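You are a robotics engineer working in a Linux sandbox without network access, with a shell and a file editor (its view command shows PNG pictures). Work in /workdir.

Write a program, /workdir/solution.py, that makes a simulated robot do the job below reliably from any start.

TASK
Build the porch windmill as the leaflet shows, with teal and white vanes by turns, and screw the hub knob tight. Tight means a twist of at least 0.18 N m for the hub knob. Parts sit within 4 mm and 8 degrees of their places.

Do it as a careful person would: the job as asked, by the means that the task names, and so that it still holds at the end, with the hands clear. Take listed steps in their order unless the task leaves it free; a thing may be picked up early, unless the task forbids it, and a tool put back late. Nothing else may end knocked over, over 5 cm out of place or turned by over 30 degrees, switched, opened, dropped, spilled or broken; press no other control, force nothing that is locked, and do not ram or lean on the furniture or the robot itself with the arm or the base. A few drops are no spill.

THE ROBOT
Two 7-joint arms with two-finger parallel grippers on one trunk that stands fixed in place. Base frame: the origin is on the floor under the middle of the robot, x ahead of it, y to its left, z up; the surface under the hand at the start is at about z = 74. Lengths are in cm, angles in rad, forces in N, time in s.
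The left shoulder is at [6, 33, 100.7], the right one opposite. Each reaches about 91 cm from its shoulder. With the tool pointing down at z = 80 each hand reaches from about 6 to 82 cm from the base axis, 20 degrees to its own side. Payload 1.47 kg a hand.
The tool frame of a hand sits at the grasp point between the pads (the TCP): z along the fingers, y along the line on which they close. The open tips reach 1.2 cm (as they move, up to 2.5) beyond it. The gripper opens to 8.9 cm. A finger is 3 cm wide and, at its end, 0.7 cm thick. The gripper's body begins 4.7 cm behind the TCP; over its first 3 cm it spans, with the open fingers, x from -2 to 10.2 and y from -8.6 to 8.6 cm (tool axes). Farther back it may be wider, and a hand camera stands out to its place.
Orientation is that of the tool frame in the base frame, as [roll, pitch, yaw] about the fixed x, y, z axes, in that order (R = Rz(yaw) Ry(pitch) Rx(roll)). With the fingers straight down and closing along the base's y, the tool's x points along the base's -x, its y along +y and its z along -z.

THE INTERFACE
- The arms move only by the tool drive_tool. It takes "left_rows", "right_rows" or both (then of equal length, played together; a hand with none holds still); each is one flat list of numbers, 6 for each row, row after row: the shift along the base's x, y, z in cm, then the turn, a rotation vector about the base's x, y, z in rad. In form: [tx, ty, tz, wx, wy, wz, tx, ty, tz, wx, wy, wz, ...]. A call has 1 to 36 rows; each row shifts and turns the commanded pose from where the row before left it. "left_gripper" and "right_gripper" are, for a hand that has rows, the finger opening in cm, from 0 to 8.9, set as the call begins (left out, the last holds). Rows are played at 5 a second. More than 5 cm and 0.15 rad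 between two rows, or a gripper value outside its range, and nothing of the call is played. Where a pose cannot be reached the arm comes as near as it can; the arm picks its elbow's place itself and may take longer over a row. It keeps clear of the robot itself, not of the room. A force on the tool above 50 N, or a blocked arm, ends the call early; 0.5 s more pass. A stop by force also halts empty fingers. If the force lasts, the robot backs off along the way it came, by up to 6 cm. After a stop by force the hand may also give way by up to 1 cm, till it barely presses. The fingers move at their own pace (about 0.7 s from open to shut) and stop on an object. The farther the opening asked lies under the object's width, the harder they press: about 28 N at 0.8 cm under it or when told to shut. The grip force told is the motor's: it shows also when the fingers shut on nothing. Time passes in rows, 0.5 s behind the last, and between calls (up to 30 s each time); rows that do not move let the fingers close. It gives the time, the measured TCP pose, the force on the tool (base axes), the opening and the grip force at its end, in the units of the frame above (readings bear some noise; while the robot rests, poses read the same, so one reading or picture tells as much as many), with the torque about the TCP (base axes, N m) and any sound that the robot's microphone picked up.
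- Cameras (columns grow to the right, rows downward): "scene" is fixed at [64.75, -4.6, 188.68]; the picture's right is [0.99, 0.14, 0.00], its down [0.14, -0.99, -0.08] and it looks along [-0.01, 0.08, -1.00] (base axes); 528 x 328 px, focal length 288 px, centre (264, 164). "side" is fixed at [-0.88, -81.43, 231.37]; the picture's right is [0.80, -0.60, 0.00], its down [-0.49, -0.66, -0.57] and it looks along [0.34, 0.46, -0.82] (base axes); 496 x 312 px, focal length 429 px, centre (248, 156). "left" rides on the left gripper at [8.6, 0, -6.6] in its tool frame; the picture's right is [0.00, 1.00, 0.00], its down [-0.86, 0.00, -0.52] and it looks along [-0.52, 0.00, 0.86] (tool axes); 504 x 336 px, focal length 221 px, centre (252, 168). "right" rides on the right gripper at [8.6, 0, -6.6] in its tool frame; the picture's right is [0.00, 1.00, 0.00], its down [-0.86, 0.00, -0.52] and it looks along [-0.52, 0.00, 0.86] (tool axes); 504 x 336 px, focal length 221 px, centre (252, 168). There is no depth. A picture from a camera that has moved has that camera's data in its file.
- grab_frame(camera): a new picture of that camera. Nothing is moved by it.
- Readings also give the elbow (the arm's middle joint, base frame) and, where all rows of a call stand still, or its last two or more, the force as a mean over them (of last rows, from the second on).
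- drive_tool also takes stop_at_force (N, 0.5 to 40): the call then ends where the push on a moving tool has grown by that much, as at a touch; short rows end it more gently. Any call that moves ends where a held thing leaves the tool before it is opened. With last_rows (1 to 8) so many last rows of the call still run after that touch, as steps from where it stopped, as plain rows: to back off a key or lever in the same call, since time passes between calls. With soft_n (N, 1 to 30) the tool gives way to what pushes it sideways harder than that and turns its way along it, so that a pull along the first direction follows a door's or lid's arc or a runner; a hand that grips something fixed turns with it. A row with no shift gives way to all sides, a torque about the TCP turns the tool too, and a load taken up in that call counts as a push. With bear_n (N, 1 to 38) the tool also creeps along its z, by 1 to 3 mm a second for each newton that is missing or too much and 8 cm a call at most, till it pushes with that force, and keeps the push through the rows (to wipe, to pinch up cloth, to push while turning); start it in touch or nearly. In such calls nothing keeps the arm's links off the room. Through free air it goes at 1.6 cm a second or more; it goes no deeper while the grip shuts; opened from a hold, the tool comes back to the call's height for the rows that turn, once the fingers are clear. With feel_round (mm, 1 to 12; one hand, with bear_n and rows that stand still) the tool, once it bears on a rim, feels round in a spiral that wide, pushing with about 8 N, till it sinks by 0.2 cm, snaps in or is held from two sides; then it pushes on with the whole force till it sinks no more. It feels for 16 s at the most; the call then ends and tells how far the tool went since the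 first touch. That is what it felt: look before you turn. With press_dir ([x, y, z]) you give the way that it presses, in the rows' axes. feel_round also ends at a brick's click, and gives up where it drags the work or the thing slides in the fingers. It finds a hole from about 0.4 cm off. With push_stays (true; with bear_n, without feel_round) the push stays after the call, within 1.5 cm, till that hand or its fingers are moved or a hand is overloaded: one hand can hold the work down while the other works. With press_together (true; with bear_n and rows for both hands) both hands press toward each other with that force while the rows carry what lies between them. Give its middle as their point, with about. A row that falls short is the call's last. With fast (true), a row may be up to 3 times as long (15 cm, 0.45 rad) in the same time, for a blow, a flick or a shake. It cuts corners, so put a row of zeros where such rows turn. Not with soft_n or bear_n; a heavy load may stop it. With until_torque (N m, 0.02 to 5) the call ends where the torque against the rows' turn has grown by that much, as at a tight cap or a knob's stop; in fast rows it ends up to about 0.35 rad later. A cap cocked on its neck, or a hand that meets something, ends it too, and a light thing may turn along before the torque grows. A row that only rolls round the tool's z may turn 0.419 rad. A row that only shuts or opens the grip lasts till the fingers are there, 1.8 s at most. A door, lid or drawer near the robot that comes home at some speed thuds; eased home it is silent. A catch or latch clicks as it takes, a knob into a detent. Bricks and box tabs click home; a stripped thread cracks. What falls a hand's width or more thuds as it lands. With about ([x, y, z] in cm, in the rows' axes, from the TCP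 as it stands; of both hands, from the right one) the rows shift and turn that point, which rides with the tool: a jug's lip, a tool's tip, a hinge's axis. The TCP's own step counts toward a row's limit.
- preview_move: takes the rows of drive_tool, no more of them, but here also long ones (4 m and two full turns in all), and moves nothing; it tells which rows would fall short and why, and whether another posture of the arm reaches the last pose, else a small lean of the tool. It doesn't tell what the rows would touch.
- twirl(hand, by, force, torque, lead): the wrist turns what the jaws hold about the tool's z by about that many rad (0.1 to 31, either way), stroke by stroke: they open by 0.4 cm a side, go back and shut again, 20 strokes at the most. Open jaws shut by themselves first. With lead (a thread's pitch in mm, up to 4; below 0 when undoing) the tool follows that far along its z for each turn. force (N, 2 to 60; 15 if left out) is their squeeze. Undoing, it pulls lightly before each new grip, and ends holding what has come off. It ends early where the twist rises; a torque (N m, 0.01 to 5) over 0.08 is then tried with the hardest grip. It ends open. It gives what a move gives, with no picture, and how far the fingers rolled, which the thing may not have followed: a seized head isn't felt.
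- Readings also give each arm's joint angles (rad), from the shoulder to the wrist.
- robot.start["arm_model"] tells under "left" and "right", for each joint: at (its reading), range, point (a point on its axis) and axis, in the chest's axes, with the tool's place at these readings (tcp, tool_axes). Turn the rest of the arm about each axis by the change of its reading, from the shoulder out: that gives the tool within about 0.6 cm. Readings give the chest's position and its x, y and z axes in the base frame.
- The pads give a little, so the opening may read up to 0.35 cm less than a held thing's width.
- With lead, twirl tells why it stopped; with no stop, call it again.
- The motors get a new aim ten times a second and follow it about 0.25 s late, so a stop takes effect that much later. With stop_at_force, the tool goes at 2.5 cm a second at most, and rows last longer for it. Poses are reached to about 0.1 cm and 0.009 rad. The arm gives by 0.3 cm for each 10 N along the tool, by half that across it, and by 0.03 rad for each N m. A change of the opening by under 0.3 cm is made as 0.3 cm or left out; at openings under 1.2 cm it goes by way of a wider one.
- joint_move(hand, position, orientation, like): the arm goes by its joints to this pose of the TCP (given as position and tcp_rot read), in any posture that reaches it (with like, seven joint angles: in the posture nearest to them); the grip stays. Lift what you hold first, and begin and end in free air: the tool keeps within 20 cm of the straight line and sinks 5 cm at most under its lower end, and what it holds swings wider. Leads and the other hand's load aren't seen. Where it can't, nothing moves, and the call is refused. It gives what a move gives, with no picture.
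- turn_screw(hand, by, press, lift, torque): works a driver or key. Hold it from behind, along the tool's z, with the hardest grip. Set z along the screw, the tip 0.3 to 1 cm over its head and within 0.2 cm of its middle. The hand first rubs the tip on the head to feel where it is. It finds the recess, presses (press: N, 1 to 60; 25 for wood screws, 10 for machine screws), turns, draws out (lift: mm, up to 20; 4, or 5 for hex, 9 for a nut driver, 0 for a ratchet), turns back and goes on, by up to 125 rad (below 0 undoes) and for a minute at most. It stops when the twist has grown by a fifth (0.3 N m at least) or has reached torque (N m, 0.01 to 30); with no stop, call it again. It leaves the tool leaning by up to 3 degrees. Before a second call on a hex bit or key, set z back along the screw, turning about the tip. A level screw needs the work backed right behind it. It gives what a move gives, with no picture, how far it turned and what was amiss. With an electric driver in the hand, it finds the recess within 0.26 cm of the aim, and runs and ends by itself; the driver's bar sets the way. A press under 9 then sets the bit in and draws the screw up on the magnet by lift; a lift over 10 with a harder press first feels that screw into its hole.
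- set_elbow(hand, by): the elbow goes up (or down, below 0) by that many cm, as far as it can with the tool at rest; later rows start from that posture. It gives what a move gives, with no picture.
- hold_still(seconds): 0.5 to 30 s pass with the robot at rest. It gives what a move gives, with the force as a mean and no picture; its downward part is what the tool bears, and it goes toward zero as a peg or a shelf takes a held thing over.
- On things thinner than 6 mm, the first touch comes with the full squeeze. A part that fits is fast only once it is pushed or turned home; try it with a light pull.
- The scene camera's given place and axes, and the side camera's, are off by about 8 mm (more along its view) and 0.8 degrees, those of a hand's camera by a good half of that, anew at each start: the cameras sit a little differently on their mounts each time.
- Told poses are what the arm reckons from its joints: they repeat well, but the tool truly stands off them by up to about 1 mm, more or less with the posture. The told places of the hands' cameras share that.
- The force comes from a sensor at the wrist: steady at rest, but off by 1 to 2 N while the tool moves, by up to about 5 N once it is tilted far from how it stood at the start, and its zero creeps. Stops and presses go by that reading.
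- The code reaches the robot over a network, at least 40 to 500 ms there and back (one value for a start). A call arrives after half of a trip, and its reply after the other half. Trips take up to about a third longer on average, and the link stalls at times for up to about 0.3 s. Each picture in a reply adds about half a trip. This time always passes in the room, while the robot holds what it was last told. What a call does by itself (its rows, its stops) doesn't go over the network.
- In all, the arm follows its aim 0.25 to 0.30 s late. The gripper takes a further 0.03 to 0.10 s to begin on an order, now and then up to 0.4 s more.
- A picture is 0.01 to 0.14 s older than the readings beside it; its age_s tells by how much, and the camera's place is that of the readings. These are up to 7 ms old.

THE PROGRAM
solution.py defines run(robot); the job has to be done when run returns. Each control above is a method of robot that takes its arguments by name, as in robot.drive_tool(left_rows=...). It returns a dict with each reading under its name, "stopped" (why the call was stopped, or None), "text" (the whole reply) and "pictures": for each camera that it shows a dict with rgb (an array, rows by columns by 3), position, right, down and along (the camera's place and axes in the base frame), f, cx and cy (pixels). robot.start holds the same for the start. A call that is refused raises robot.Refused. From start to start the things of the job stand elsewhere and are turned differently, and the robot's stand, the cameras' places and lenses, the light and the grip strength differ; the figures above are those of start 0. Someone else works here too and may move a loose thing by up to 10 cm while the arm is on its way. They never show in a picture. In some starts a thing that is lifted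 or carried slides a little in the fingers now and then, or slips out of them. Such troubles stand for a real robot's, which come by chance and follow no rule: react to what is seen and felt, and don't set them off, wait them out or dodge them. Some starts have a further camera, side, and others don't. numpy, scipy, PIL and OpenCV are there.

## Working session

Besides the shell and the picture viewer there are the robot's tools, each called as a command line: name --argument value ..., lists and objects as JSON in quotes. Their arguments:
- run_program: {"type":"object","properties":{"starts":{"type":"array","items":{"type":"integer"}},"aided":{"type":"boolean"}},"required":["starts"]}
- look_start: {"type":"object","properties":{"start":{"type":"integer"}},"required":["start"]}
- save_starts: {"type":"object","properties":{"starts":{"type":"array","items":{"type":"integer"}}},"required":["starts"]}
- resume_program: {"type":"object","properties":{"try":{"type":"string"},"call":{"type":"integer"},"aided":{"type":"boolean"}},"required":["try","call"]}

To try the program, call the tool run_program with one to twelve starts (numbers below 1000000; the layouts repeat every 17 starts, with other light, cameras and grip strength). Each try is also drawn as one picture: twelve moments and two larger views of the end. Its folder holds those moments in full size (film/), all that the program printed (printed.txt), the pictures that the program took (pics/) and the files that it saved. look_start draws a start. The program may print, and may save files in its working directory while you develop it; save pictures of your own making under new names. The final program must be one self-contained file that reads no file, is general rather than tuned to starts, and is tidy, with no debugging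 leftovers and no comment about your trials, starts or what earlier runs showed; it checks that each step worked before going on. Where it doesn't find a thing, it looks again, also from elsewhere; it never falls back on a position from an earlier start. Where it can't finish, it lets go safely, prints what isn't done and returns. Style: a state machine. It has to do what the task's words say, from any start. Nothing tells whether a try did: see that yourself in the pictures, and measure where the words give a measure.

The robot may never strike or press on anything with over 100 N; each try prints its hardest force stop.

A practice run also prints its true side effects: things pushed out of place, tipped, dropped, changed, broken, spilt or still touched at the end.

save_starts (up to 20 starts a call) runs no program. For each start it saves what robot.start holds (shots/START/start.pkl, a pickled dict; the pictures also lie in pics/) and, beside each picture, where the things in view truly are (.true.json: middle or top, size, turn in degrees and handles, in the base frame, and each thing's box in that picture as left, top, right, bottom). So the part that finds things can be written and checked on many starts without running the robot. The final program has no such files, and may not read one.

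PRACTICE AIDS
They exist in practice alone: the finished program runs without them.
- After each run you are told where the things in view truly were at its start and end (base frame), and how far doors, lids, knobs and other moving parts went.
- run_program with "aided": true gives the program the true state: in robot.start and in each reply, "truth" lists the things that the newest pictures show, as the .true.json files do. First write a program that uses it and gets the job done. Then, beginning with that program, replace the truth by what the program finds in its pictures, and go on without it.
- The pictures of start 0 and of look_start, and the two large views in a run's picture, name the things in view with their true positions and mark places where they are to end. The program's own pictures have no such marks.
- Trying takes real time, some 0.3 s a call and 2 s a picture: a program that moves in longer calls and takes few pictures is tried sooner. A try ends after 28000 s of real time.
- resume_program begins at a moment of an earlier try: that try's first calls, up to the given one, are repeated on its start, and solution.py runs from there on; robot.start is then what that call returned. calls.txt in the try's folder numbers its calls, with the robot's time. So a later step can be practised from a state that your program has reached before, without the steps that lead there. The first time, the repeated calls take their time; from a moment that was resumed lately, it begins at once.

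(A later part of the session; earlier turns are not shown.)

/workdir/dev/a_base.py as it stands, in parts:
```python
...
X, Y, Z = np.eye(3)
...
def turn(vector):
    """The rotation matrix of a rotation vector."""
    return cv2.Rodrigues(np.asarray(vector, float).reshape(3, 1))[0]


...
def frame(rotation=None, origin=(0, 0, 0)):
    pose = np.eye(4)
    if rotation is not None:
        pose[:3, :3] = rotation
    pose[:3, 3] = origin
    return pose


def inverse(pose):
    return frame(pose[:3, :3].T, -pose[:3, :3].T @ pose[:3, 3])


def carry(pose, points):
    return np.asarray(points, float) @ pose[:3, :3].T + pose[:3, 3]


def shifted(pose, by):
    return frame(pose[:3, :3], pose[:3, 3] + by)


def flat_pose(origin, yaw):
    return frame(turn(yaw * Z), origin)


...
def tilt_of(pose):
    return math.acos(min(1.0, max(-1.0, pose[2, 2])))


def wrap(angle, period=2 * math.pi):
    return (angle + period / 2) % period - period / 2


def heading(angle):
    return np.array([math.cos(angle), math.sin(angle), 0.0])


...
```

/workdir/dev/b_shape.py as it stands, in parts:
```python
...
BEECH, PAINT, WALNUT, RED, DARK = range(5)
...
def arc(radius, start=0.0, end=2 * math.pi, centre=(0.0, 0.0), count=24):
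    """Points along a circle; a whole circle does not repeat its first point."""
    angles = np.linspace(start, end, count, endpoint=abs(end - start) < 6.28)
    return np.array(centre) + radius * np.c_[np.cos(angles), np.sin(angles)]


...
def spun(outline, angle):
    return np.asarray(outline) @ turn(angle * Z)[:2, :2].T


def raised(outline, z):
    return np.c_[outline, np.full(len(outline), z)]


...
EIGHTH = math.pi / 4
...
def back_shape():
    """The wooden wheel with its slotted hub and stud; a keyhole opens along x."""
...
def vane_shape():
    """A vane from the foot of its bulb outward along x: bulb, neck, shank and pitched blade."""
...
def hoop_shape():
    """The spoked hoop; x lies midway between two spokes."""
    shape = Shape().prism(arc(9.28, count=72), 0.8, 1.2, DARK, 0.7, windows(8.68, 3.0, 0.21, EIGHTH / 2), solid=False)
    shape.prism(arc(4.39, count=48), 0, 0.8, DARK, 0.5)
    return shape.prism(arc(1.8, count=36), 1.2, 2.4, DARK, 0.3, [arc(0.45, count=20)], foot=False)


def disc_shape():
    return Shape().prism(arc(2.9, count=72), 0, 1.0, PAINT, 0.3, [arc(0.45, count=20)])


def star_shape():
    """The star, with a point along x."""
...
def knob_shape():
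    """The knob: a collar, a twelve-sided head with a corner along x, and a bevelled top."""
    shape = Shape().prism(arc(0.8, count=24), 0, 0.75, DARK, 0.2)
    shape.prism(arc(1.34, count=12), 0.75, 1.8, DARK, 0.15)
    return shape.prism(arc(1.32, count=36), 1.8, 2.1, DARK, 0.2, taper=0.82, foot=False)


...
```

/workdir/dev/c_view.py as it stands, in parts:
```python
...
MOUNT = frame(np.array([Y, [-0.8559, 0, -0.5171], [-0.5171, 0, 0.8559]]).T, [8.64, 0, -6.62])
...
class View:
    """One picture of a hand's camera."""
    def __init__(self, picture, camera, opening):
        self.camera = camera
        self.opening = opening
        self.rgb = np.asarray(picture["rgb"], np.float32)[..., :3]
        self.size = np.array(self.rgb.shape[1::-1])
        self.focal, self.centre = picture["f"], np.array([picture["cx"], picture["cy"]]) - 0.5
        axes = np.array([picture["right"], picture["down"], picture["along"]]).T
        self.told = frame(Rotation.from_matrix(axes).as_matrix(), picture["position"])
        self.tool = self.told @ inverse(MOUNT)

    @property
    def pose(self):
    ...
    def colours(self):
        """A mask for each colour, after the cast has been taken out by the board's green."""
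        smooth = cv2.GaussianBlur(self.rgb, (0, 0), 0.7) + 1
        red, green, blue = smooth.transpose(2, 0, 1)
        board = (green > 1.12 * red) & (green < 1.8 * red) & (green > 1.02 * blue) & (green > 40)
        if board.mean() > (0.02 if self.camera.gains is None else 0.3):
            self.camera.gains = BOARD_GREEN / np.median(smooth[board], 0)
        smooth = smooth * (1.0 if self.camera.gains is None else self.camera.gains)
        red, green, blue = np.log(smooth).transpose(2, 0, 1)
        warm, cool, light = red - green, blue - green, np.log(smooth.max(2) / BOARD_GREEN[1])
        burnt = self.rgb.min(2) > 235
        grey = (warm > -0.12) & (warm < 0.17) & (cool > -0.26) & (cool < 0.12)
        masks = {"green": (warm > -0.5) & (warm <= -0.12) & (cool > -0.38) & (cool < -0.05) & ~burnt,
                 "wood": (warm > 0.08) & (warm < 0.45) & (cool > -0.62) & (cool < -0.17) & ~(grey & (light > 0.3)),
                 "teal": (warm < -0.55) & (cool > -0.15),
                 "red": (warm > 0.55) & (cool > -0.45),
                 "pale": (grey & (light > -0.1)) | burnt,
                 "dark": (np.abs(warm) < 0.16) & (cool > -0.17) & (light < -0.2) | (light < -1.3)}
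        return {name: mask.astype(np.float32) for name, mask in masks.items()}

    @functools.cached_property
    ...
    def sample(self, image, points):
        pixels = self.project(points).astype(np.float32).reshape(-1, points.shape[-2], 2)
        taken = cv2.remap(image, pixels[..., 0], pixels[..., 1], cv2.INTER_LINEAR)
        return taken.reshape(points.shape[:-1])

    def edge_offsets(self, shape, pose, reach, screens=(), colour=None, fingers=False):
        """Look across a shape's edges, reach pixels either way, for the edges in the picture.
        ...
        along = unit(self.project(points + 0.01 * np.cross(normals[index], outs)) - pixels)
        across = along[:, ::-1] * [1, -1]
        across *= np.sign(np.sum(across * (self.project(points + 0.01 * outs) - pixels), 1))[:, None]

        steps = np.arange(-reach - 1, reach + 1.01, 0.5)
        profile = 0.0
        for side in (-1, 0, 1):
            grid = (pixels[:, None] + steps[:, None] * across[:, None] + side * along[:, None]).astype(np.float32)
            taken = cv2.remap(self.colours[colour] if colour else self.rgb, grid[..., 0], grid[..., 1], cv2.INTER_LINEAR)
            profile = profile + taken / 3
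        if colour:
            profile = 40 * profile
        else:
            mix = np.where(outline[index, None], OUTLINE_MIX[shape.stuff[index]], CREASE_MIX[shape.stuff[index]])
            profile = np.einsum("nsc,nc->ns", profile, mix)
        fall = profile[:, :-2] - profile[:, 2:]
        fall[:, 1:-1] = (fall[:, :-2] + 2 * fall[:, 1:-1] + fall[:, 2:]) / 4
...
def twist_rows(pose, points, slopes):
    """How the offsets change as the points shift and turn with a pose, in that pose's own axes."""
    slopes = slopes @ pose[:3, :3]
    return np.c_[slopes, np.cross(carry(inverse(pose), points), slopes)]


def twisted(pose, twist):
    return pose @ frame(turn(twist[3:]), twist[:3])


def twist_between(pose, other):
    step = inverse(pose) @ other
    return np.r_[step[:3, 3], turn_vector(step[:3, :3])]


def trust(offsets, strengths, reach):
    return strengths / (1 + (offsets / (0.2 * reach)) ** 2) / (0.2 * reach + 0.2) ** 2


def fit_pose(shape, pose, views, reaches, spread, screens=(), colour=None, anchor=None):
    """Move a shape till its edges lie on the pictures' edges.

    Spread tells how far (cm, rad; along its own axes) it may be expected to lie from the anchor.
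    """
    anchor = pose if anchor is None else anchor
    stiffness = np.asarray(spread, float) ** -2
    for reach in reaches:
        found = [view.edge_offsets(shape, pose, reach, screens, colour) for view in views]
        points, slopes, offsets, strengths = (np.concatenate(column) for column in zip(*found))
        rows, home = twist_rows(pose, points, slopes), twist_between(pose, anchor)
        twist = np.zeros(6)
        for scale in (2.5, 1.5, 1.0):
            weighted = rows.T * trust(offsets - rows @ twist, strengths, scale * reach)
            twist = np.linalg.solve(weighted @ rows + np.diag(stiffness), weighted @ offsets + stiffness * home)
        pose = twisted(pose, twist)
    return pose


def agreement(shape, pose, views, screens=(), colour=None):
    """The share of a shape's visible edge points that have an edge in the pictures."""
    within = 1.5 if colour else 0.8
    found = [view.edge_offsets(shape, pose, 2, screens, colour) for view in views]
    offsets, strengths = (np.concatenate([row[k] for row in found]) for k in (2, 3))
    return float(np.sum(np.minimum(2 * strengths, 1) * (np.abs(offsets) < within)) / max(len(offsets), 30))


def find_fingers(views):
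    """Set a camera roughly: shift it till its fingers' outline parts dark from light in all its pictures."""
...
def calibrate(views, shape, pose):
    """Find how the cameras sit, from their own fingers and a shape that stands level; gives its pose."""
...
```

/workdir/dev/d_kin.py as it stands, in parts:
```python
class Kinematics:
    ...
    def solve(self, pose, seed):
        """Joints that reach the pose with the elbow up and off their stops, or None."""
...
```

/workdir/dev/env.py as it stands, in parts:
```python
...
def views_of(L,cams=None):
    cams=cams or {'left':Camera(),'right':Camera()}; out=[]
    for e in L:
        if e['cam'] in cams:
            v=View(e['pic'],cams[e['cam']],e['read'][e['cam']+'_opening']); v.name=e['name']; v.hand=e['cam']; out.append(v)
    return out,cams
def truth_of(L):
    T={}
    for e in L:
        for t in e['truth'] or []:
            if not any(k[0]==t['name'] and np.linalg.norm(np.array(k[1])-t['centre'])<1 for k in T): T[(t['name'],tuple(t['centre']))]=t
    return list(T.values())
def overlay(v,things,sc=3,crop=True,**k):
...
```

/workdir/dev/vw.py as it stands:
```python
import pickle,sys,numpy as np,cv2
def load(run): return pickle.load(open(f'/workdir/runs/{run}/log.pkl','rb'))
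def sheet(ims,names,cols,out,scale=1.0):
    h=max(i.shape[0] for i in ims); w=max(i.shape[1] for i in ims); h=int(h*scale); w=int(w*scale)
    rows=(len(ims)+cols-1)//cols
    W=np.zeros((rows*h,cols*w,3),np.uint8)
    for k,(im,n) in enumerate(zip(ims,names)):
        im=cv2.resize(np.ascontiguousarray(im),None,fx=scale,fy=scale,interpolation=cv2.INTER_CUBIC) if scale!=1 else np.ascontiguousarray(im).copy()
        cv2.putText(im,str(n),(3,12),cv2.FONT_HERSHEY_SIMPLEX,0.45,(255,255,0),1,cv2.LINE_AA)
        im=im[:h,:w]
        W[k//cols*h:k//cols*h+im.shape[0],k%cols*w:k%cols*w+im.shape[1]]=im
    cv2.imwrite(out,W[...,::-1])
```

```bash
cd /workdir
cat > dev/f_find.py <<'E'


# ---------------------------------------------------------------- finding things

CELL, MAP_CORNER, MAP_SIZE = 0.25, np.array([22.0, -84.0]), (328, 672)
FLAT, LOOSE = (1.5, 1.5, 0.08, 0.01, 0.01, 0.3), (1.0, 1.0, 0.5, 0.25, 0.25, 0.3)


def cells_of(points):
    return (np.asarray(points)[..., :2] - MAP_CORNER) / CELL


def map_at(image, points):
    cells = np.clip(np.rint(cells_of(points)).astype(int), 0, np.array(MAP_SIZE) - 1)
    return image[cells[..., 1], cells[..., 0]]


def paint(image, loops, value):
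    cv2.fillPoly(image, [np.rint(16 * loop).astype(np.int32) for loop in loops], float(value), shift=4)


def grown(mask, by):
    size = 2 * round(by / CELL) + 1
    return cv2.dilate(mask, cv2.getStructuringElement(cv2.MORPH_ELLIPSE, (size, size)))


def from_above(views, colours, level):
    """A map of where the pictures show these colours at this height, and of where they show anything."""
    plane = np.array([[CELL, 0, MAP_CORNER[0]], [0, CELL, MAP_CORNER[1]], [0, 0, level], [0, 0, 1]])
    sums = 0.0
    for view in views:
        lens = np.array([[view.focal, 0, view.centre[0], 0], [0, view.focal, view.centre[1], 0], [0, 0, 1, 0]])
        layers = np.dstack([sum(view.colours[colour] for colour in colours) * view.weights, view.weights])
        sums = sums + cv2.warpPerspective(layers, lens @ inverse(view.pose) @ plane, MAP_SIZE,
                                          flags=cv2.INTER_LINEAR | cv2.WARP_INVERSE_MAP)
    return sums[..., 0] / (sums[..., 1] + 1e-9), sums[..., 1] > 0


class Kind:
    """A sort of part: its shape and colour, the turn after which it repeats, and the tilts it can rest in."""

    def __init__(self, name, shape, colour, period, middle, tilts=()):
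        self.name, self.shape, self.colour, self.period = name, shape, colour, period
        self.middle = np.array(middle, float)
        self.tilts = [turn(tilt) for tilt in tilts]

    @functools.cached_property
    def templates(self):
        """For each yaw, a filter that is high where the part's colour fills its outline and stops there."""
        half = round((np.linalg.norm(self.shape.corners - self.middle, axis=1).max() + 1.2) / CELL)
        templates = []
        for yaw in np.arange(0, max(self.period, 0.1) - 0.01, math.radians(9)):
            inside = np.zeros((2 * half + 1,) * 2, np.float32)
            for stuff, loops in self.shape.tops:
                if stuff != BEECH:
                    paint(inside, [spun((loop - self.middle)[:, :2], yaw) / CELL + half for loop in loops], 1)
            around = grown(inside, 1.0) - grown(inside, 0.25)
            templates.append((yaw, inside / inside.sum() - around / around.sum()))
        return templates

    def sightings(self, views, ground_level, least=0.42, most=8):
        """The places and yaws at which the pictures look most like this part."""
        level = ground_level + self.middle[2]
        mask, seen = from_above(views, [self.colour], level)
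        left, top, width, height = cv2.boundingRect(seen.astype(np.uint8))
        mask = mask[top:top + height, left:left + width]
        scores = np.array([cv2.filter2D(mask, -1, kernel, borderType=cv2.BORDER_CONSTANT) for _, kernel in self.templates])
        best, which = scores.max(0), scores.argmax(0)
        for _ in range(most):
            _, score, _, (column, row) = cv2.minMaxLoc(best)
            if score < least:
                return
            spot = MAP_CORNER + CELL * np.array([left + column, top + row])
            yield np.r_[spot, level], self.templates[which[row, column]][0]
            cv2.circle(best, (column, row), round(3.0 / CELL), 0.0, -1)

    def match(self, pose, views, screens=()):
        return np.mean([agreement(self.shape, pose, views, screens, colour) for colour in (None, self.colour)])

    def fit(self, pose, views, spread, screens=(), reach=6):
        """Fit first to the colour's outline, which is hard to mistake, then to the exact edges."""
        rough = fit_pose(self.shape, pose, views, (reach, 0.7 * reach, 3), spread, screens, self.colour)
        return fit_pose(self.shape, rough, views, (3, 2, 2), spread, screens, anchor=pose)


ROLLS = [angle * X for angle in (-0.4, 0.4, -0.7, 0.7, 2.8)]
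SIDES = [angle * heading(k * EIGHTH) for angle in (1.0, 1.55) for k in range(8)]
SLOPES = [0.3 * heading(2 * k * EIGHTH) for k in range(4)]
BACK = Kind("back", back_shape(), "wood", EIGHTH, (0, 0, 1.0))
TEAL = Kind("teal vane", vane_shape(), "teal", 2 * math.pi, (7.9, 0, 1.55), ROLLS)
WHITE = Kind("white vane", TEAL.shape, "pale", 2 * math.pi, TEAL.middle, ROLLS)
HOOP = Kind("hoop", hoop_shape(), "dark", EIGHTH, (0, 0, 1.1), SLOPES + [math.pi * X])
DISC = Kind("disc", disc_shape(), "pale", 0.0, (0, 0, 0.9), SLOPES)
STAR = Kind("star", star_shape(), "red", 0.4 * math.pi, (0, 0, 0.8), SLOPES)
KNOB = Kind("knob", knob_shape(), "dark", 0.0, (0, 0, 1.3), SIDES + [math.pi * X])
VANES = TEAL, WHITE


class Part:
    def __init__(self, kind, pose, match=0.0):
        self.kind, self.pose, self.match = kind, pose, match

    @property
    def middle(self):
        return carry(self.pose, self.kind.middle)

    @property
    def screen(self):
        return self.kind.shape, self.pose

    def emboss(self, heights):
        """Raise a map of heights to this part's top."""
        for _, loops in self.kind.shape.tops:
            loops = [carry(self.pose, loop) for loop in loops]
            face = np.zeros_like(heights)
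            paint(face, [cells_of(loop) for loop in loops], loops[0][:, 2].max())
            np.maximum(heights, face, out=heights)


def identify(kind, spot, yaw, views, ground):
    """The pose in which a part of this kind, resting at this spot, best explains the pictures."""
    views = sorted(views, key=lambda view: -view.sample(view.weights, spot + 2.5 * raised(arc(1, count=8), 0)).mean())[:2]
    best = None
    for tilt, spread in [(np.eye(3), FLAT)] + [(tilt, LOOSE) for tilt in [np.eye(3), *kind.tilts]]:
        rotation = turn(yaw * Z) @ tilt
        pose = frame(rotation, spot - rotation @ kind.middle)
        corners = carry(pose, kind.shape.corners)
        pose = kind.fit(shifted(pose, np.max(map_at(ground, corners) - corners[:, 2]) * Z), views, spread)
        match = kind.match(pose, views) - (0.0 if spread is FLAT else 0.05)
        if best is None or match > best.match:
            best = Part(kind, pose, match)
        if best.match > 0.85:
            break
    return best
E
cat > dev/t_find.py <<'E'
exec(open('/workdir/dev/env.py').read())
NAMES={'teal vane':'windmill vane','white vane':'windmill vane','hoop':'spoked hoop','disc':'hub disc','star':'barn star','knob':'hub knob'}
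for r in sorted(glob.glob('/workdir/runs/005*')):
    L=load(os.path.basename(r)); V,cams=views_of(L); T=truth_of(L)
    t0=time.time()
    for h in cams: find_fingers([v for v in V if v.hand==h])
    spot,yaw=next(BACK.sightings(V,75,0.1))
    back=calibrate(V,BACK.shape,flat_pose([*spot[:2],75],wrap(yaw,EIGHTH))); z=back[2,3]
    g,seen=from_above(V,['green'],z)
    n,lab,st,_=cv2.connectedComponentsWithStats((g>.5).astype(np.uint8)); k=1+st[1:,4].argmax()
    rect=cv2.minAreaRect(np.argwhere(lab==k)[:,::-1].astype(np.float32)); ground=np.full(MAP_SIZE[::-1],z-.9,np.float32); paint(ground,[cv2.boxPoints(rect)],z)
    print(r[-2:],'board',np.array(rect[1])*CELL,round(rect[2],1),'back',back[:3,3])
    for kind in (TEAL,WHITE,HOOP,DISC,STAR,KNOB):
        out=[]
        for spot,yaw in kind.sightings(V,z):
            p=identify(kind,spot,yaw,V,ground); c=carry(p.pose,[5.5,0,1.35]) if kind in VANES else p.middle
            ts=[t for t in T if t['name']==NAMES[kind.name]]; t=min(ts,key=lambda t:np.linalg.norm(t['centre']-c)); d=np.linalg.norm((t['centre']-c)[:2])
            out.append('%.2f d%.1f t%d/%d'%(p.match,d,math.degrees(tilt_of(p.pose)),t['tilt']) if d<1.2 else '%.2f X(%d,%d)'%(p.match,*c[:2]))
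        print('   ',kind.name,' | '.join(out))
    print('   ',round(time.time()-t0,1))
E
python3 dev/t_find.py
```

```text
19 board [34.621 88.122] 2.0 back [60.971  1.841 74.909]
    teal vane 0.86 d0.1 t0/0 | 0.82 d0.1 t0/0 | 0.79 d0.1 t0/0 | 0.82 d0.1 t0/0 | 0.12 X(67,38) | 0.10 X(75,34)
    white vane 0.92 d0.1 t0/0 | 0.95 d0.1 t1/0 | 0.87 d0.1 t0/0 | 0.88 d0.1 t0/0 | 0.43 X(83,-8) | 0.20 X(82,-40) | 0.32 X(83,-3) | 0.21 X(83,11)
    hoop 0.69 d0.1 t0/0
    disc 0.89 d0.1 t18/19 | 0.26 X(49,-23) | 0.29 X(51,-35) | 0.26 X(72,19) | 0.26 X(83,-11) | 0.30 X(55,31) | 0.10 X(45,81) | 0.19 X(84,0)
    star 0.85 d0.4 t0/0
    knob 0.80 d0.0 t0/0
    4.7
20 board [34.737 88.01 ] 1.6 back [62.454 -1.506 74.944]
    teal vane 0.86 d0.1 t0/0 | 0.83 d0.2 t0/0 | 0.85 d0.2 t1/0 | 0.84 d0.1 t1/0 | 0.12 X(76,30)
    white vane 0.92 d0.1 t0/0 | 0.84 d0.1 t0/0 | 0.72 d0.1 t6/9 | 0.77 d0.1 t0/0 | 0.18 X(74,-37) | 0.15 X(46,62) | 0.22 X(65,80) | 0.10 X(82,77)
    hoop 0.63 d0.1 t0/0
    disc 0.88 d0.1 t0/0 | 0.25 X(73,18) | 0.28 X(56,28) | 0.24 X(47,-39) | 0.20 X(44,-25) | 0.19 X(46,62) | 0.12 X(68,62) | 0.17 X(62,81)
    star 0.69 d0.2 t0/0
    knob 0.40 d0.2 t110/0
    4.8
24 board [34.633 87.789] 1.2 back [62.72  -7.072 74.953]
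    teal vane 0.81 d0.2 t0/0 | 0.80 d0.1 t0/0 | 0.77 d0.1 t0/0 | 0.84 d0.1 t0/0
    white vane 0.88 d0.1 t0/0 | 0.83 d0.2 t0/0 | 0.83 d0.1 t1/0 | 0.61 d0.5 t16/18 | 0.16 X(77,-44) | 0.27 X(40,60) | 0.11 X(46,77) | 0.05 X(79,79)
    hoop 0.64 d0.0 t0/0
    disc 0.95 d0.0 t0/0 | 0.26 X(54,-33) | 0.34 X(57,22) | 0.32 X(42,-44) | 0.28 X(73,13) | 0.35 X(82,-65) | 0.23 X(38,60) | 0.22 X(85,-25)
    star 0.72 d0.4 t19/20
    knob 0.38 d0.2 t39/58
    4.5
25 board [87.801 34.711] 89.3 back [63.087 11.099 74.917]
    teal vane 0.87 d0.1 t0/0 | 0.91 d0.1 t0/0 | 0.86 d0.1 t0/0 | 0.67 d0.1 t17/19
    white vane 0.93 d0.1 t0/0 | 0.91 d0.1 t0/0 | 0.78 d0.1 t0/0 | 0.82 d0.0 t8/10 | 0.16 X(76,-30) | 0.20 X(84,-6) | 0.34 X(84,3) | 0.16 X(84,18)
    hoop 0.68 d0.0 t179/0
    disc 0.93 d0.1 t0/0 | 0.28 X(50,-13) | 0.29 X(58,40) | 0.32 X(48,-36) | 0.28 X(74,31) | 0.36 X(85,-4) | 0.30 X(84,3) | 0.28 X(84,18)
    star 0.93 d0.3 t0/0
    knob 0.81 d0.1 t0/0
    4.0
28 board [34.945 88.11 ] 1.9 back [62.09   2.726 74.901]
    teal vane 0.88 d0.1 t0/0 | 0.83 d0.1 t0/0 | 0.84 d0.1 t0/0 | 0.76 d0.1 t0/0 | 0.12 X(76,34) | 0.17 X(82,43)
    white vane 0.89 d0.1 t0/0 | 0.89 d0.1 t0/0 | 0.85 d0.1 t0/0 | 0.81 d0.2 t34/35 | 0.17 X(75,-37) | 0.15 X(51,63) | 0.33 X(84,-49) | 0.37 X(84,-10)
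    hoop 0.68 d0.1 t0/0
    disc 0.95 d0.1 t0/0 | 0.27 X(51,-37) | 0.30 X(41,-24) | 0.29 X(67,22) | 0.35 X(56,32) | 0.14 X(47,66) | 0.35 X(85,-14) | 0.23 X(62,81)
    star 0.71 d0.3 t18/20
    knob 0.77 d0.1 t0/0
    4.7
30 board [88.  34.5] 90.0 back [68.325 -7.771 74.996]
    teal vane 0.86 d0.1 t1/0 | 0.75 d0.1 t8/12 | 0.80 d0.2 t0/0 | 0.85 d0.2 t0/0
    white vane 0.90 d0.1 t0/0 | 0.91 d0.1 t1/0 | 0.89 d0.1 t0/0 | 0.85 d0.0 t0/0 | 0.22 X(84,-49) | 0.27 X(42,60) | 0.13 X(84,78) | 0.13 X(45,77)
    hoop 0.69 d0.1 t0/0
    disc 0.82 d0.2 t13/14 | 0.23 X(56,-32) | 0.30 X(55,-44) | 0.28 X(63,21) | 0.26 X(79,12) | 0.18 X(41,57)
    star 0.86 d0.3 t0/0
    knob 0.89 d0.0 t0/0
    3.7
32 board [88.  34.5] 90.0 back [63.005  7.032 74.924]
    teal vane 0.78 d0.1 t0/0 | 0.81 d0.1 t0/0 | 0.80 d0.1 t0/0 | 0.49 d0.1 t151/35 | 0.11 X(77,38) | 0.17 X(74,58)
    white vane 0.80 d0.1 t0/0 | 0.83 d0.1 t1/0 | 0.89 d0.0 t1/0 | 0.81 d0.1 t2/0 | 0.45 X(83,-10) | 0.33 X(82,-5) | 0.19 X(81,-32) | 0.21 X(84,8)
    hoop 0.64 d0.1 t0/0
    disc 0.88 d0.1 t13/14 | 0.28 X(53,-20) | 0.24 X(48,-34) | 0.26 X(74,27) | 0.27 X(58,36) | 0.24 X(83,-13) | 0.21 X(84,-2) | 0.21 X(83,10)
    star 0.80 d0.3 t0/0
    knob 0.76 d0.1 t0/0
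    5.3
33 board [34.652 87.802] 0.2 back [62.719  2.74  75.008]
    teal vane 0.90 d0.0 t0/0 | 0.88 d0.1 t0/0 | 0.85 d0.0 t0/0 | 0.84 d0.0 t0/0 | 0.14 X(78,44) | 0.14 X(77,34)
    white vane 0.94 d0.0 t0/0 | 0.90 d0.1 t0/0 | 0.89 d0.0 t0/0 | 0.71 d0.1 t35/39 | 0.18 X(74,-38) | 0.29 X(84,-19) | 0.29 X(84,-9) | 0.31 X(83,5)
    hoop 0.67 d0.0 t0/0
    disc 0.94 d0.1 t0/0 | 0.25 X(42,-30) | 0.26 X(74,22) | 0.30 X(57,32) | 0.25 X(52,-22) | 0.28 X(84,-17) | 0.23 X(84,6) | 0.22 X(84,-8)
    star 0.72 d0.4 t16/17
    knob 0.73 d0.1 t0/0
    4.5
```

```bash
cd /workdir && cat > dev/t_find2.py <<'E'
exec(open('/workdir/dev/env.py').read())
def setup(r):
    L=load(r); V,cams=views_of(L); T=truth_of(L)
    for h in cams: find_fingers([v for v in V if v.hand==h])
    spot,yaw=next(BACK.sightings(V,75,0.1))
    back=calibrate(V,BACK.shape,flat_pose([*spot[:2],75],wrap(yaw,EIGHTH))); z=back[2,3]
    g,seen=from_above(V,['green'],z)
    n,lab,st,_=cv2.connectedComponentsWithStats((g>.5).astype(np.uint8)); k=1+st[1:,4].argmax()
    rect=cv2.minAreaRect(np.argwhere(lab==k)[:,::-1].astype(np.float32)); ground=np.full(MAP_SIZE[::-1],z-.9,np.float32); paint(ground,[cv2.boxPoints(rect)],z)
    return V,T,z,ground
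def pic(v,p,sc):
    a=overlay(v,[p.screen],sc=sc); w=View.__new__(View); w.__dict__.update(v.__dict__); w.rgb=np.dstack([v.colours[p.kind.colour]*160+v.rgb[...,1]*.3]*3)
    return [a,overlay(w,[p.screen],sc=sc,colour=p.kind.colour)]
if __name__=='__main__':
  ims=[];names=[]
  for r,kind,sc in (('20',KNOB,8),('24',KNOB,8),('33',KNOB,8),('32',TEAL,3),('24',WHITE,3),('25',HOOP,2)):
    V,T,z,ground=setup('005_start'+r)
    ps=[(identify(kind,s,y,V,ground),s) for s,y in kind.sightings(V,z,most=4)]; p,s=min(ps,key=lambda q:q[0].match)
    vs=sorted(V,key=lambda view:-view.sample(view.weights,s+2.5*raised(arc(1,count=8),0)).mean())[:2]
    for v in vs: ims+=pic(v,p,sc); names+=[r+' %.2f'%agreement(kind.shape,p.pose,[v]),'%.2f'%agreement(kind.shape,p.pose,[v],(),kind.colour)]
  sheet([i[:340,:400] for i in ims],names,4,'/workdir/tmp/a.png',.9)
E
python3 dev/t_find2.py
```

```text
(no output)
```

View /workdir/tmp/a.png

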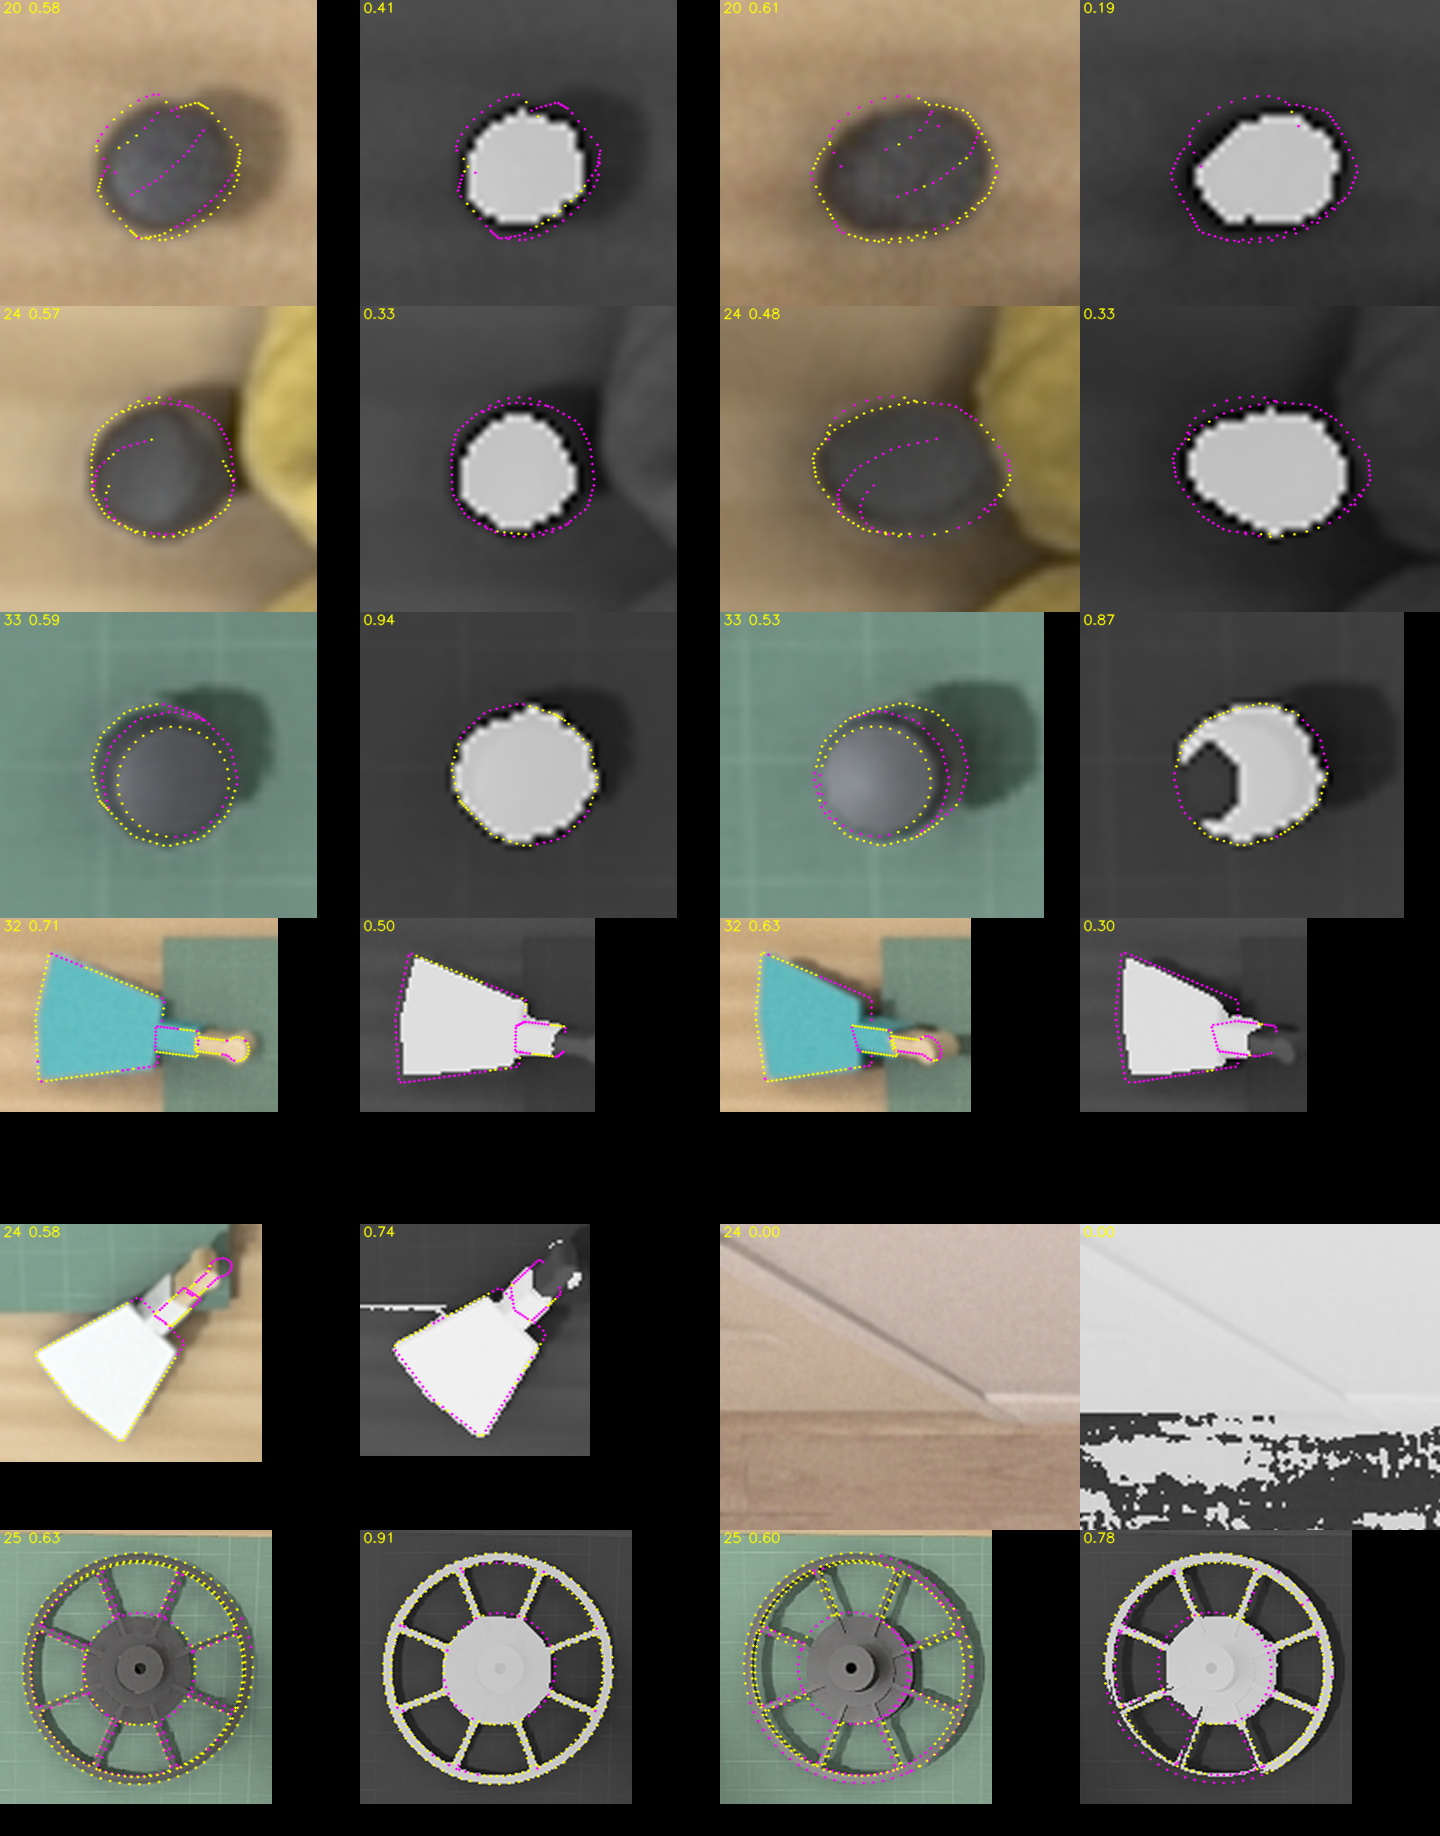

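```bash
cd /workdir && python3 - <<'E'
s=open('dev/c_view.py').read()
s=s.replace('''        masks = {"green"''','''        return {"green"''').replace('''                 "wood"''','''                "wood"''').replace('''                 "teal"''','''                "teal"''').replace('''                 "red"''','''                "red"''').replace('''                 "pale"''','''                "pale"''').replace('''                 "dark"''','''                "dark"''')
s=s.replace('''        return {name: mask.astype(np.float32) for name, mask in masks.items()}
''','''
    def share(self, colour):
        """How much of each pixel has a colour; blurred outlines are unmixed from what lies beside them."""
        if colour not in self.shares:
            mask = cv2.morphologyEx(self.colours[colour].astype(np.float32), cv2.MORPH_OPEN, np.ones((2, 2)))
            core, near = cv2.erode(mask, np.ones((3, 3))), cv2.dilate(mask, np.ones((5, 5)))
            inner, outer = (cv2.GaussianBlur(self.rgb * side[..., None], (0, 0), 2.0)
                            / (cv2.GaussianBlur(side, (0, 0), 2.0)[..., None] + 1e-6)
                            for side in (core + 0.05 * mask, 1.001 - near))
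            mix = np.sum((self.rgb - outer) * (inner - outer), 2) / (np.sum((inner - outer) ** 2, 2) + 60)
            self.shares[colour] = np.maximum(core, near * mix.clip(0, 1))
        return self.shares[colour]
''')
s=s.replace("cv2.MORPH_OPEN, np.ones((2, 2)))","cv2.MORPH_OPEN, np.ones((1, 1)))")
s=s.replace("            mask = cv2.morphologyEx(self.colours[colour].astype(np.float32), cv2.MORPH_OPEN, np.ones((1, 1)))\n","            mask = self.colours[colour].astype(np.float32)\n")
s=s.replace("        self.tool = self.told @ inverse(MOUNT)\n","        self.tool = self.told @ inverse(MOUNT)\n        self.shares = {}\n")
s=s.replace("cv2.remap(self.colours[colour] if colour","cv2.remap(self.share(colour) if colour")
a=s.index("def fit_pose"); b=s.index("def agreement")
s=s[:a]+'''class Guess:
    """Where a thing is expected, and how far off (cm, rad) it may be along and about a pivot's axes."""

    def __init__(self, pose, spread, pivot=None):
        self.pose, self.pivot = pose, pose if pivot is None else pivot
        self.stiffness = np.asarray(spread, float) ** -2


def fit_pose(shape, guess, views, reaches, screens=(), colour=None, start=None):
    """Move a shape till its edges lie on the pictures' edges, sought within ever fewer pixels."""
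    arm = inverse(guess.pivot) @ guess.pose
    pivot = guess.pivot if start is None else start @ inverse(arm)
    for reach in reaches:
        found = [view.edge_offsets(shape, pivot @ arm, reach, screens, colour) for view in views]
        points, slopes, offsets, strengths = (np.concatenate(column) for column in zip(*found))
        rows, pull = twist_rows(pivot, points, slopes), guess.stiffness * twist_between(pivot, guess.pivot)
        twist = np.zeros(6)
        for scale in (2.5, 1.5, 1.0):
            weighted = rows.T * trust(offsets - rows @ twist, strengths, scale * reach)
            twist = np.linalg.solve(weighted @ rows + np.diag(guess.stiffness), weighted @ offsets + pull)
        pivot = twisted(pivot, twist)
    return pivot @ arm


'''+s[b:]
s=s.replace("within = 1.5 if colour else 0.8","within = 1.1 if colour else 0.8")
open('dev/c_view.py','w').write(s)
s=open('dev/f_find.py').read()
s=s.replace("sum(view.colours[colour] for colour in colours) * view.weights","view.share(colour) * view.weights").replace("def from_above(views, colours, level)","def from_above(views, colour, level)").replace("these colours","this colour").replace("[self.colour], level","self.colour, level")
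a=s.index("    def fit(self"); b=s.index("ROLLS =")
s=s[:a]+'''    def fit(self, guess, views, screens=(), reach=6):
        """Fit first to the colour's outline, which is hard to mistake, then to the exact edges."""
        rough = fit_pose(self.shape, guess, views, (reach, 0.7 * reach, 3, 3), screens, self.colour)
        return fit_pose(self.shape, guess, views, (2, 2, 2), screens, start=rough)


'''+s[b:]
s=s.replace("FLAT, LOOSE = (1.5, 1.5, 0.08, 0.01, 0.01, 0.3), (1.0, 1.0, 0.5, 0.25, 0.25, 0.3)","FLAT, LOOSE = (1.5, 1.5, 0.08, 0.01, 0.01, 0.5), (1.5, 1.5, 0.4, 0.2, 0.2, 0.5)")
s=s.replace('''        pose = kind.fit(shifted(pose, np.max(map_at(ground, corners) - corners[:, 2]) * Z), views, spread)
        match = kind.match(pose, views) - (0.0 if spread is FLAT else 0.05)''','''        pose = shifted(pose, np.max(map_at(ground, corners) - corners[:, 2]) * Z)
        pose = kind.fit(Guess(pose, spread, frame(None, carry(pose, kind.middle))), views)
        match = kind.match(pose, views) - (0.0 if spread is FLAT else 0.04 + 0.02 * tilt_of(pose))''')
s=s.replace("if best.match > 0.85","if best.match > 0.88")
open('dev/f_find.py','w').write(s)
for f in ('t_find','t_find2'):
    s=open(f'dev/{f}.py').read().replace("['green']","'green'").replace("v.colours[p.kind.colour]","v.share(p.kind.colour)"); open(f'dev/{f}.py','w').write(s)
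s=open('dev/t_find.py').read().replace("out.append('%.2f d","(d<1.2 or p.match>.3) and out.append('%.2f d"); open('dev/t_find.py','w').write(s)
E
python3 dev/t_find.py | grep -v board | tr '\n' ' ' | sed 's/ teal vane/\nteal/g' | tr -s ' '; python3 dev/t_find2.py
```

```text
 
teal 0.90 d0.1 t0/0 | 0.89 d0.1 t0/0 | 0.83 d0.1 t0/0 | 0.92 d0.1 t0/0 white vane 0.93 d0.1 t0/0 | 0.86 d0.1 t0/0 | 0.86 d0.1 t1/0 | 0.77 d0.1 t0/0 | 0.42 X(83,-8) | 0.35 X(84,-49) hoop 0.61 d0.1 t0/0 disc 0.91 d0.1 t18/19 | 0.31 X(51,-36) | 0.46 X(82,13) star 0.81 d0.4 t0/0 knob 0.74 d0.0 t0/0 5.7 
teal 0.87 d0.2 t0/0 | 0.87 d0.1 t0/0 | 0.85 d0.1 t1/0 | 0.91 d0.2 t1/0 white vane 0.94 d0.1 t0/0 | 0.78 d0.1 t6/9 | 0.85 d0.1 t0/0 | 0.74 d0.1 t0/0 hoop 0.55 d0.1 t0/0 disc 0.86 d0.1 t0/0 star 0.73 d0.2 t0/0 knob 0.79 d0.1 t40/0 5.6 
teal 0.91 d0.2 t0/0 | 0.90 d0.1 t0/0 | 0.86 d0.1 t0/0 | 0.87 d0.1 t0/0 white vane 0.92 d0.1 t0/0 | 0.86 d0.2 t0/0 | 0.83 d0.1 t1/0 | 0.80 d0.1 t16/18 hoop 0.55 d0.0 t0/0 disc 0.92 d0.0 t0/0 | 0.30 X(82,-65) star 0.74 d0.4 t19/20 knob 0.74 d0.1 t60/58 5.1 
teal 0.91 d0.1 t0/0 | 0.92 d0.1 t0/0 | 0.86 d0.1 t0/0 | 0.81 d0.1 t17/19 white vane 0.92 d0.1 t0/0 | 0.88 d0.1 t0/0 | 0.75 d0.1 t1/0 | 0.76 d0.1 t9/10 | 0.37 X(85,-6) hoop 0.60 d0.0 t0/0 disc 0.95 d0.1 t0/0 | 0.32 X(48,-36) | 0.37 X(85,-5) star 0.89 d0.3 t0/0 knob 0.76 d0.1 t4/0 5.1 
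teal 0.88 d0.1 t0/0 | 0.84 d0.1 t0/0 | 0.90 d0.1 t0/0 | 0.95 d0.1 t0/0 white vane 0.90 d0.1 t0/0 | 0.87 d0.1 t0/0 | 0.76 d0.1 t0/0 | 0.75 d0.1 t34/35 hoop 0.59 d0.1 t0/0 disc 0.95 d0.1 t0/0 | 0.31 X(56,32) | 0.42 X(83,-13) star 0.79 d0.3 t18/20 knob 0.68 d0.1 t0/0 5.3 
teal 0.88 d0.1 t1/0 | 0.86 d0.1 t10/12 | 0.84 d0.2 t0/0 | 0.84 d0.2 t0/0 white vane 0.91 d0.1 t0/0 | 0.88 d0.1 t1/0 | 0.83 d0.1 t0/0 | 0.75 d0.0 t0/0 hoop 0.60 d0.1 t0/0 disc 0.83 d0.2 t13/14 star 0.85 d0.3 t0/0 knob 0.83 d0.0 t0/0 5.5 
teal 0.90 d0.1 t0/0 | 0.91 d0.1 t0/0 | 0.83 d0.1 t0/0 | 0.74 d0.1 t33/35 white vane 0.85 d0.1 t1/0 | 0.84 d0.1 t0/0 | 0.86 d0.0 t1/0 | 0.79 d0.1 t2/0 | 0.31 X(83,-4) | 0.43 X(83,-10) hoop 0.55 d0.1 t0/0 disc 0.91 d0.1 t13/14 star 0.81 d0.3 t0/0 knob 0.73 d0.1 t0/0 5.6 
teal 0.84 d0.0 t0/0 | 0.95 d0.0 t0/0 | 0.95 d0.0 t0/0 | 0.88 d0.0 t0/0 white vane 0.89 d0.0 t0/0 | 0.88 d0.1 t0/0 | 0.89 d0.0 t0/0 | 0.69 d0.1 t36/39 hoop 0.59 d0.0 t0/0 disc 0.93 d0.1 t0/0 | 0.36 X(84,19) star 0.78 d0.4 t16/17 knob 0.66 d0.1 t0/0 5.4 
```

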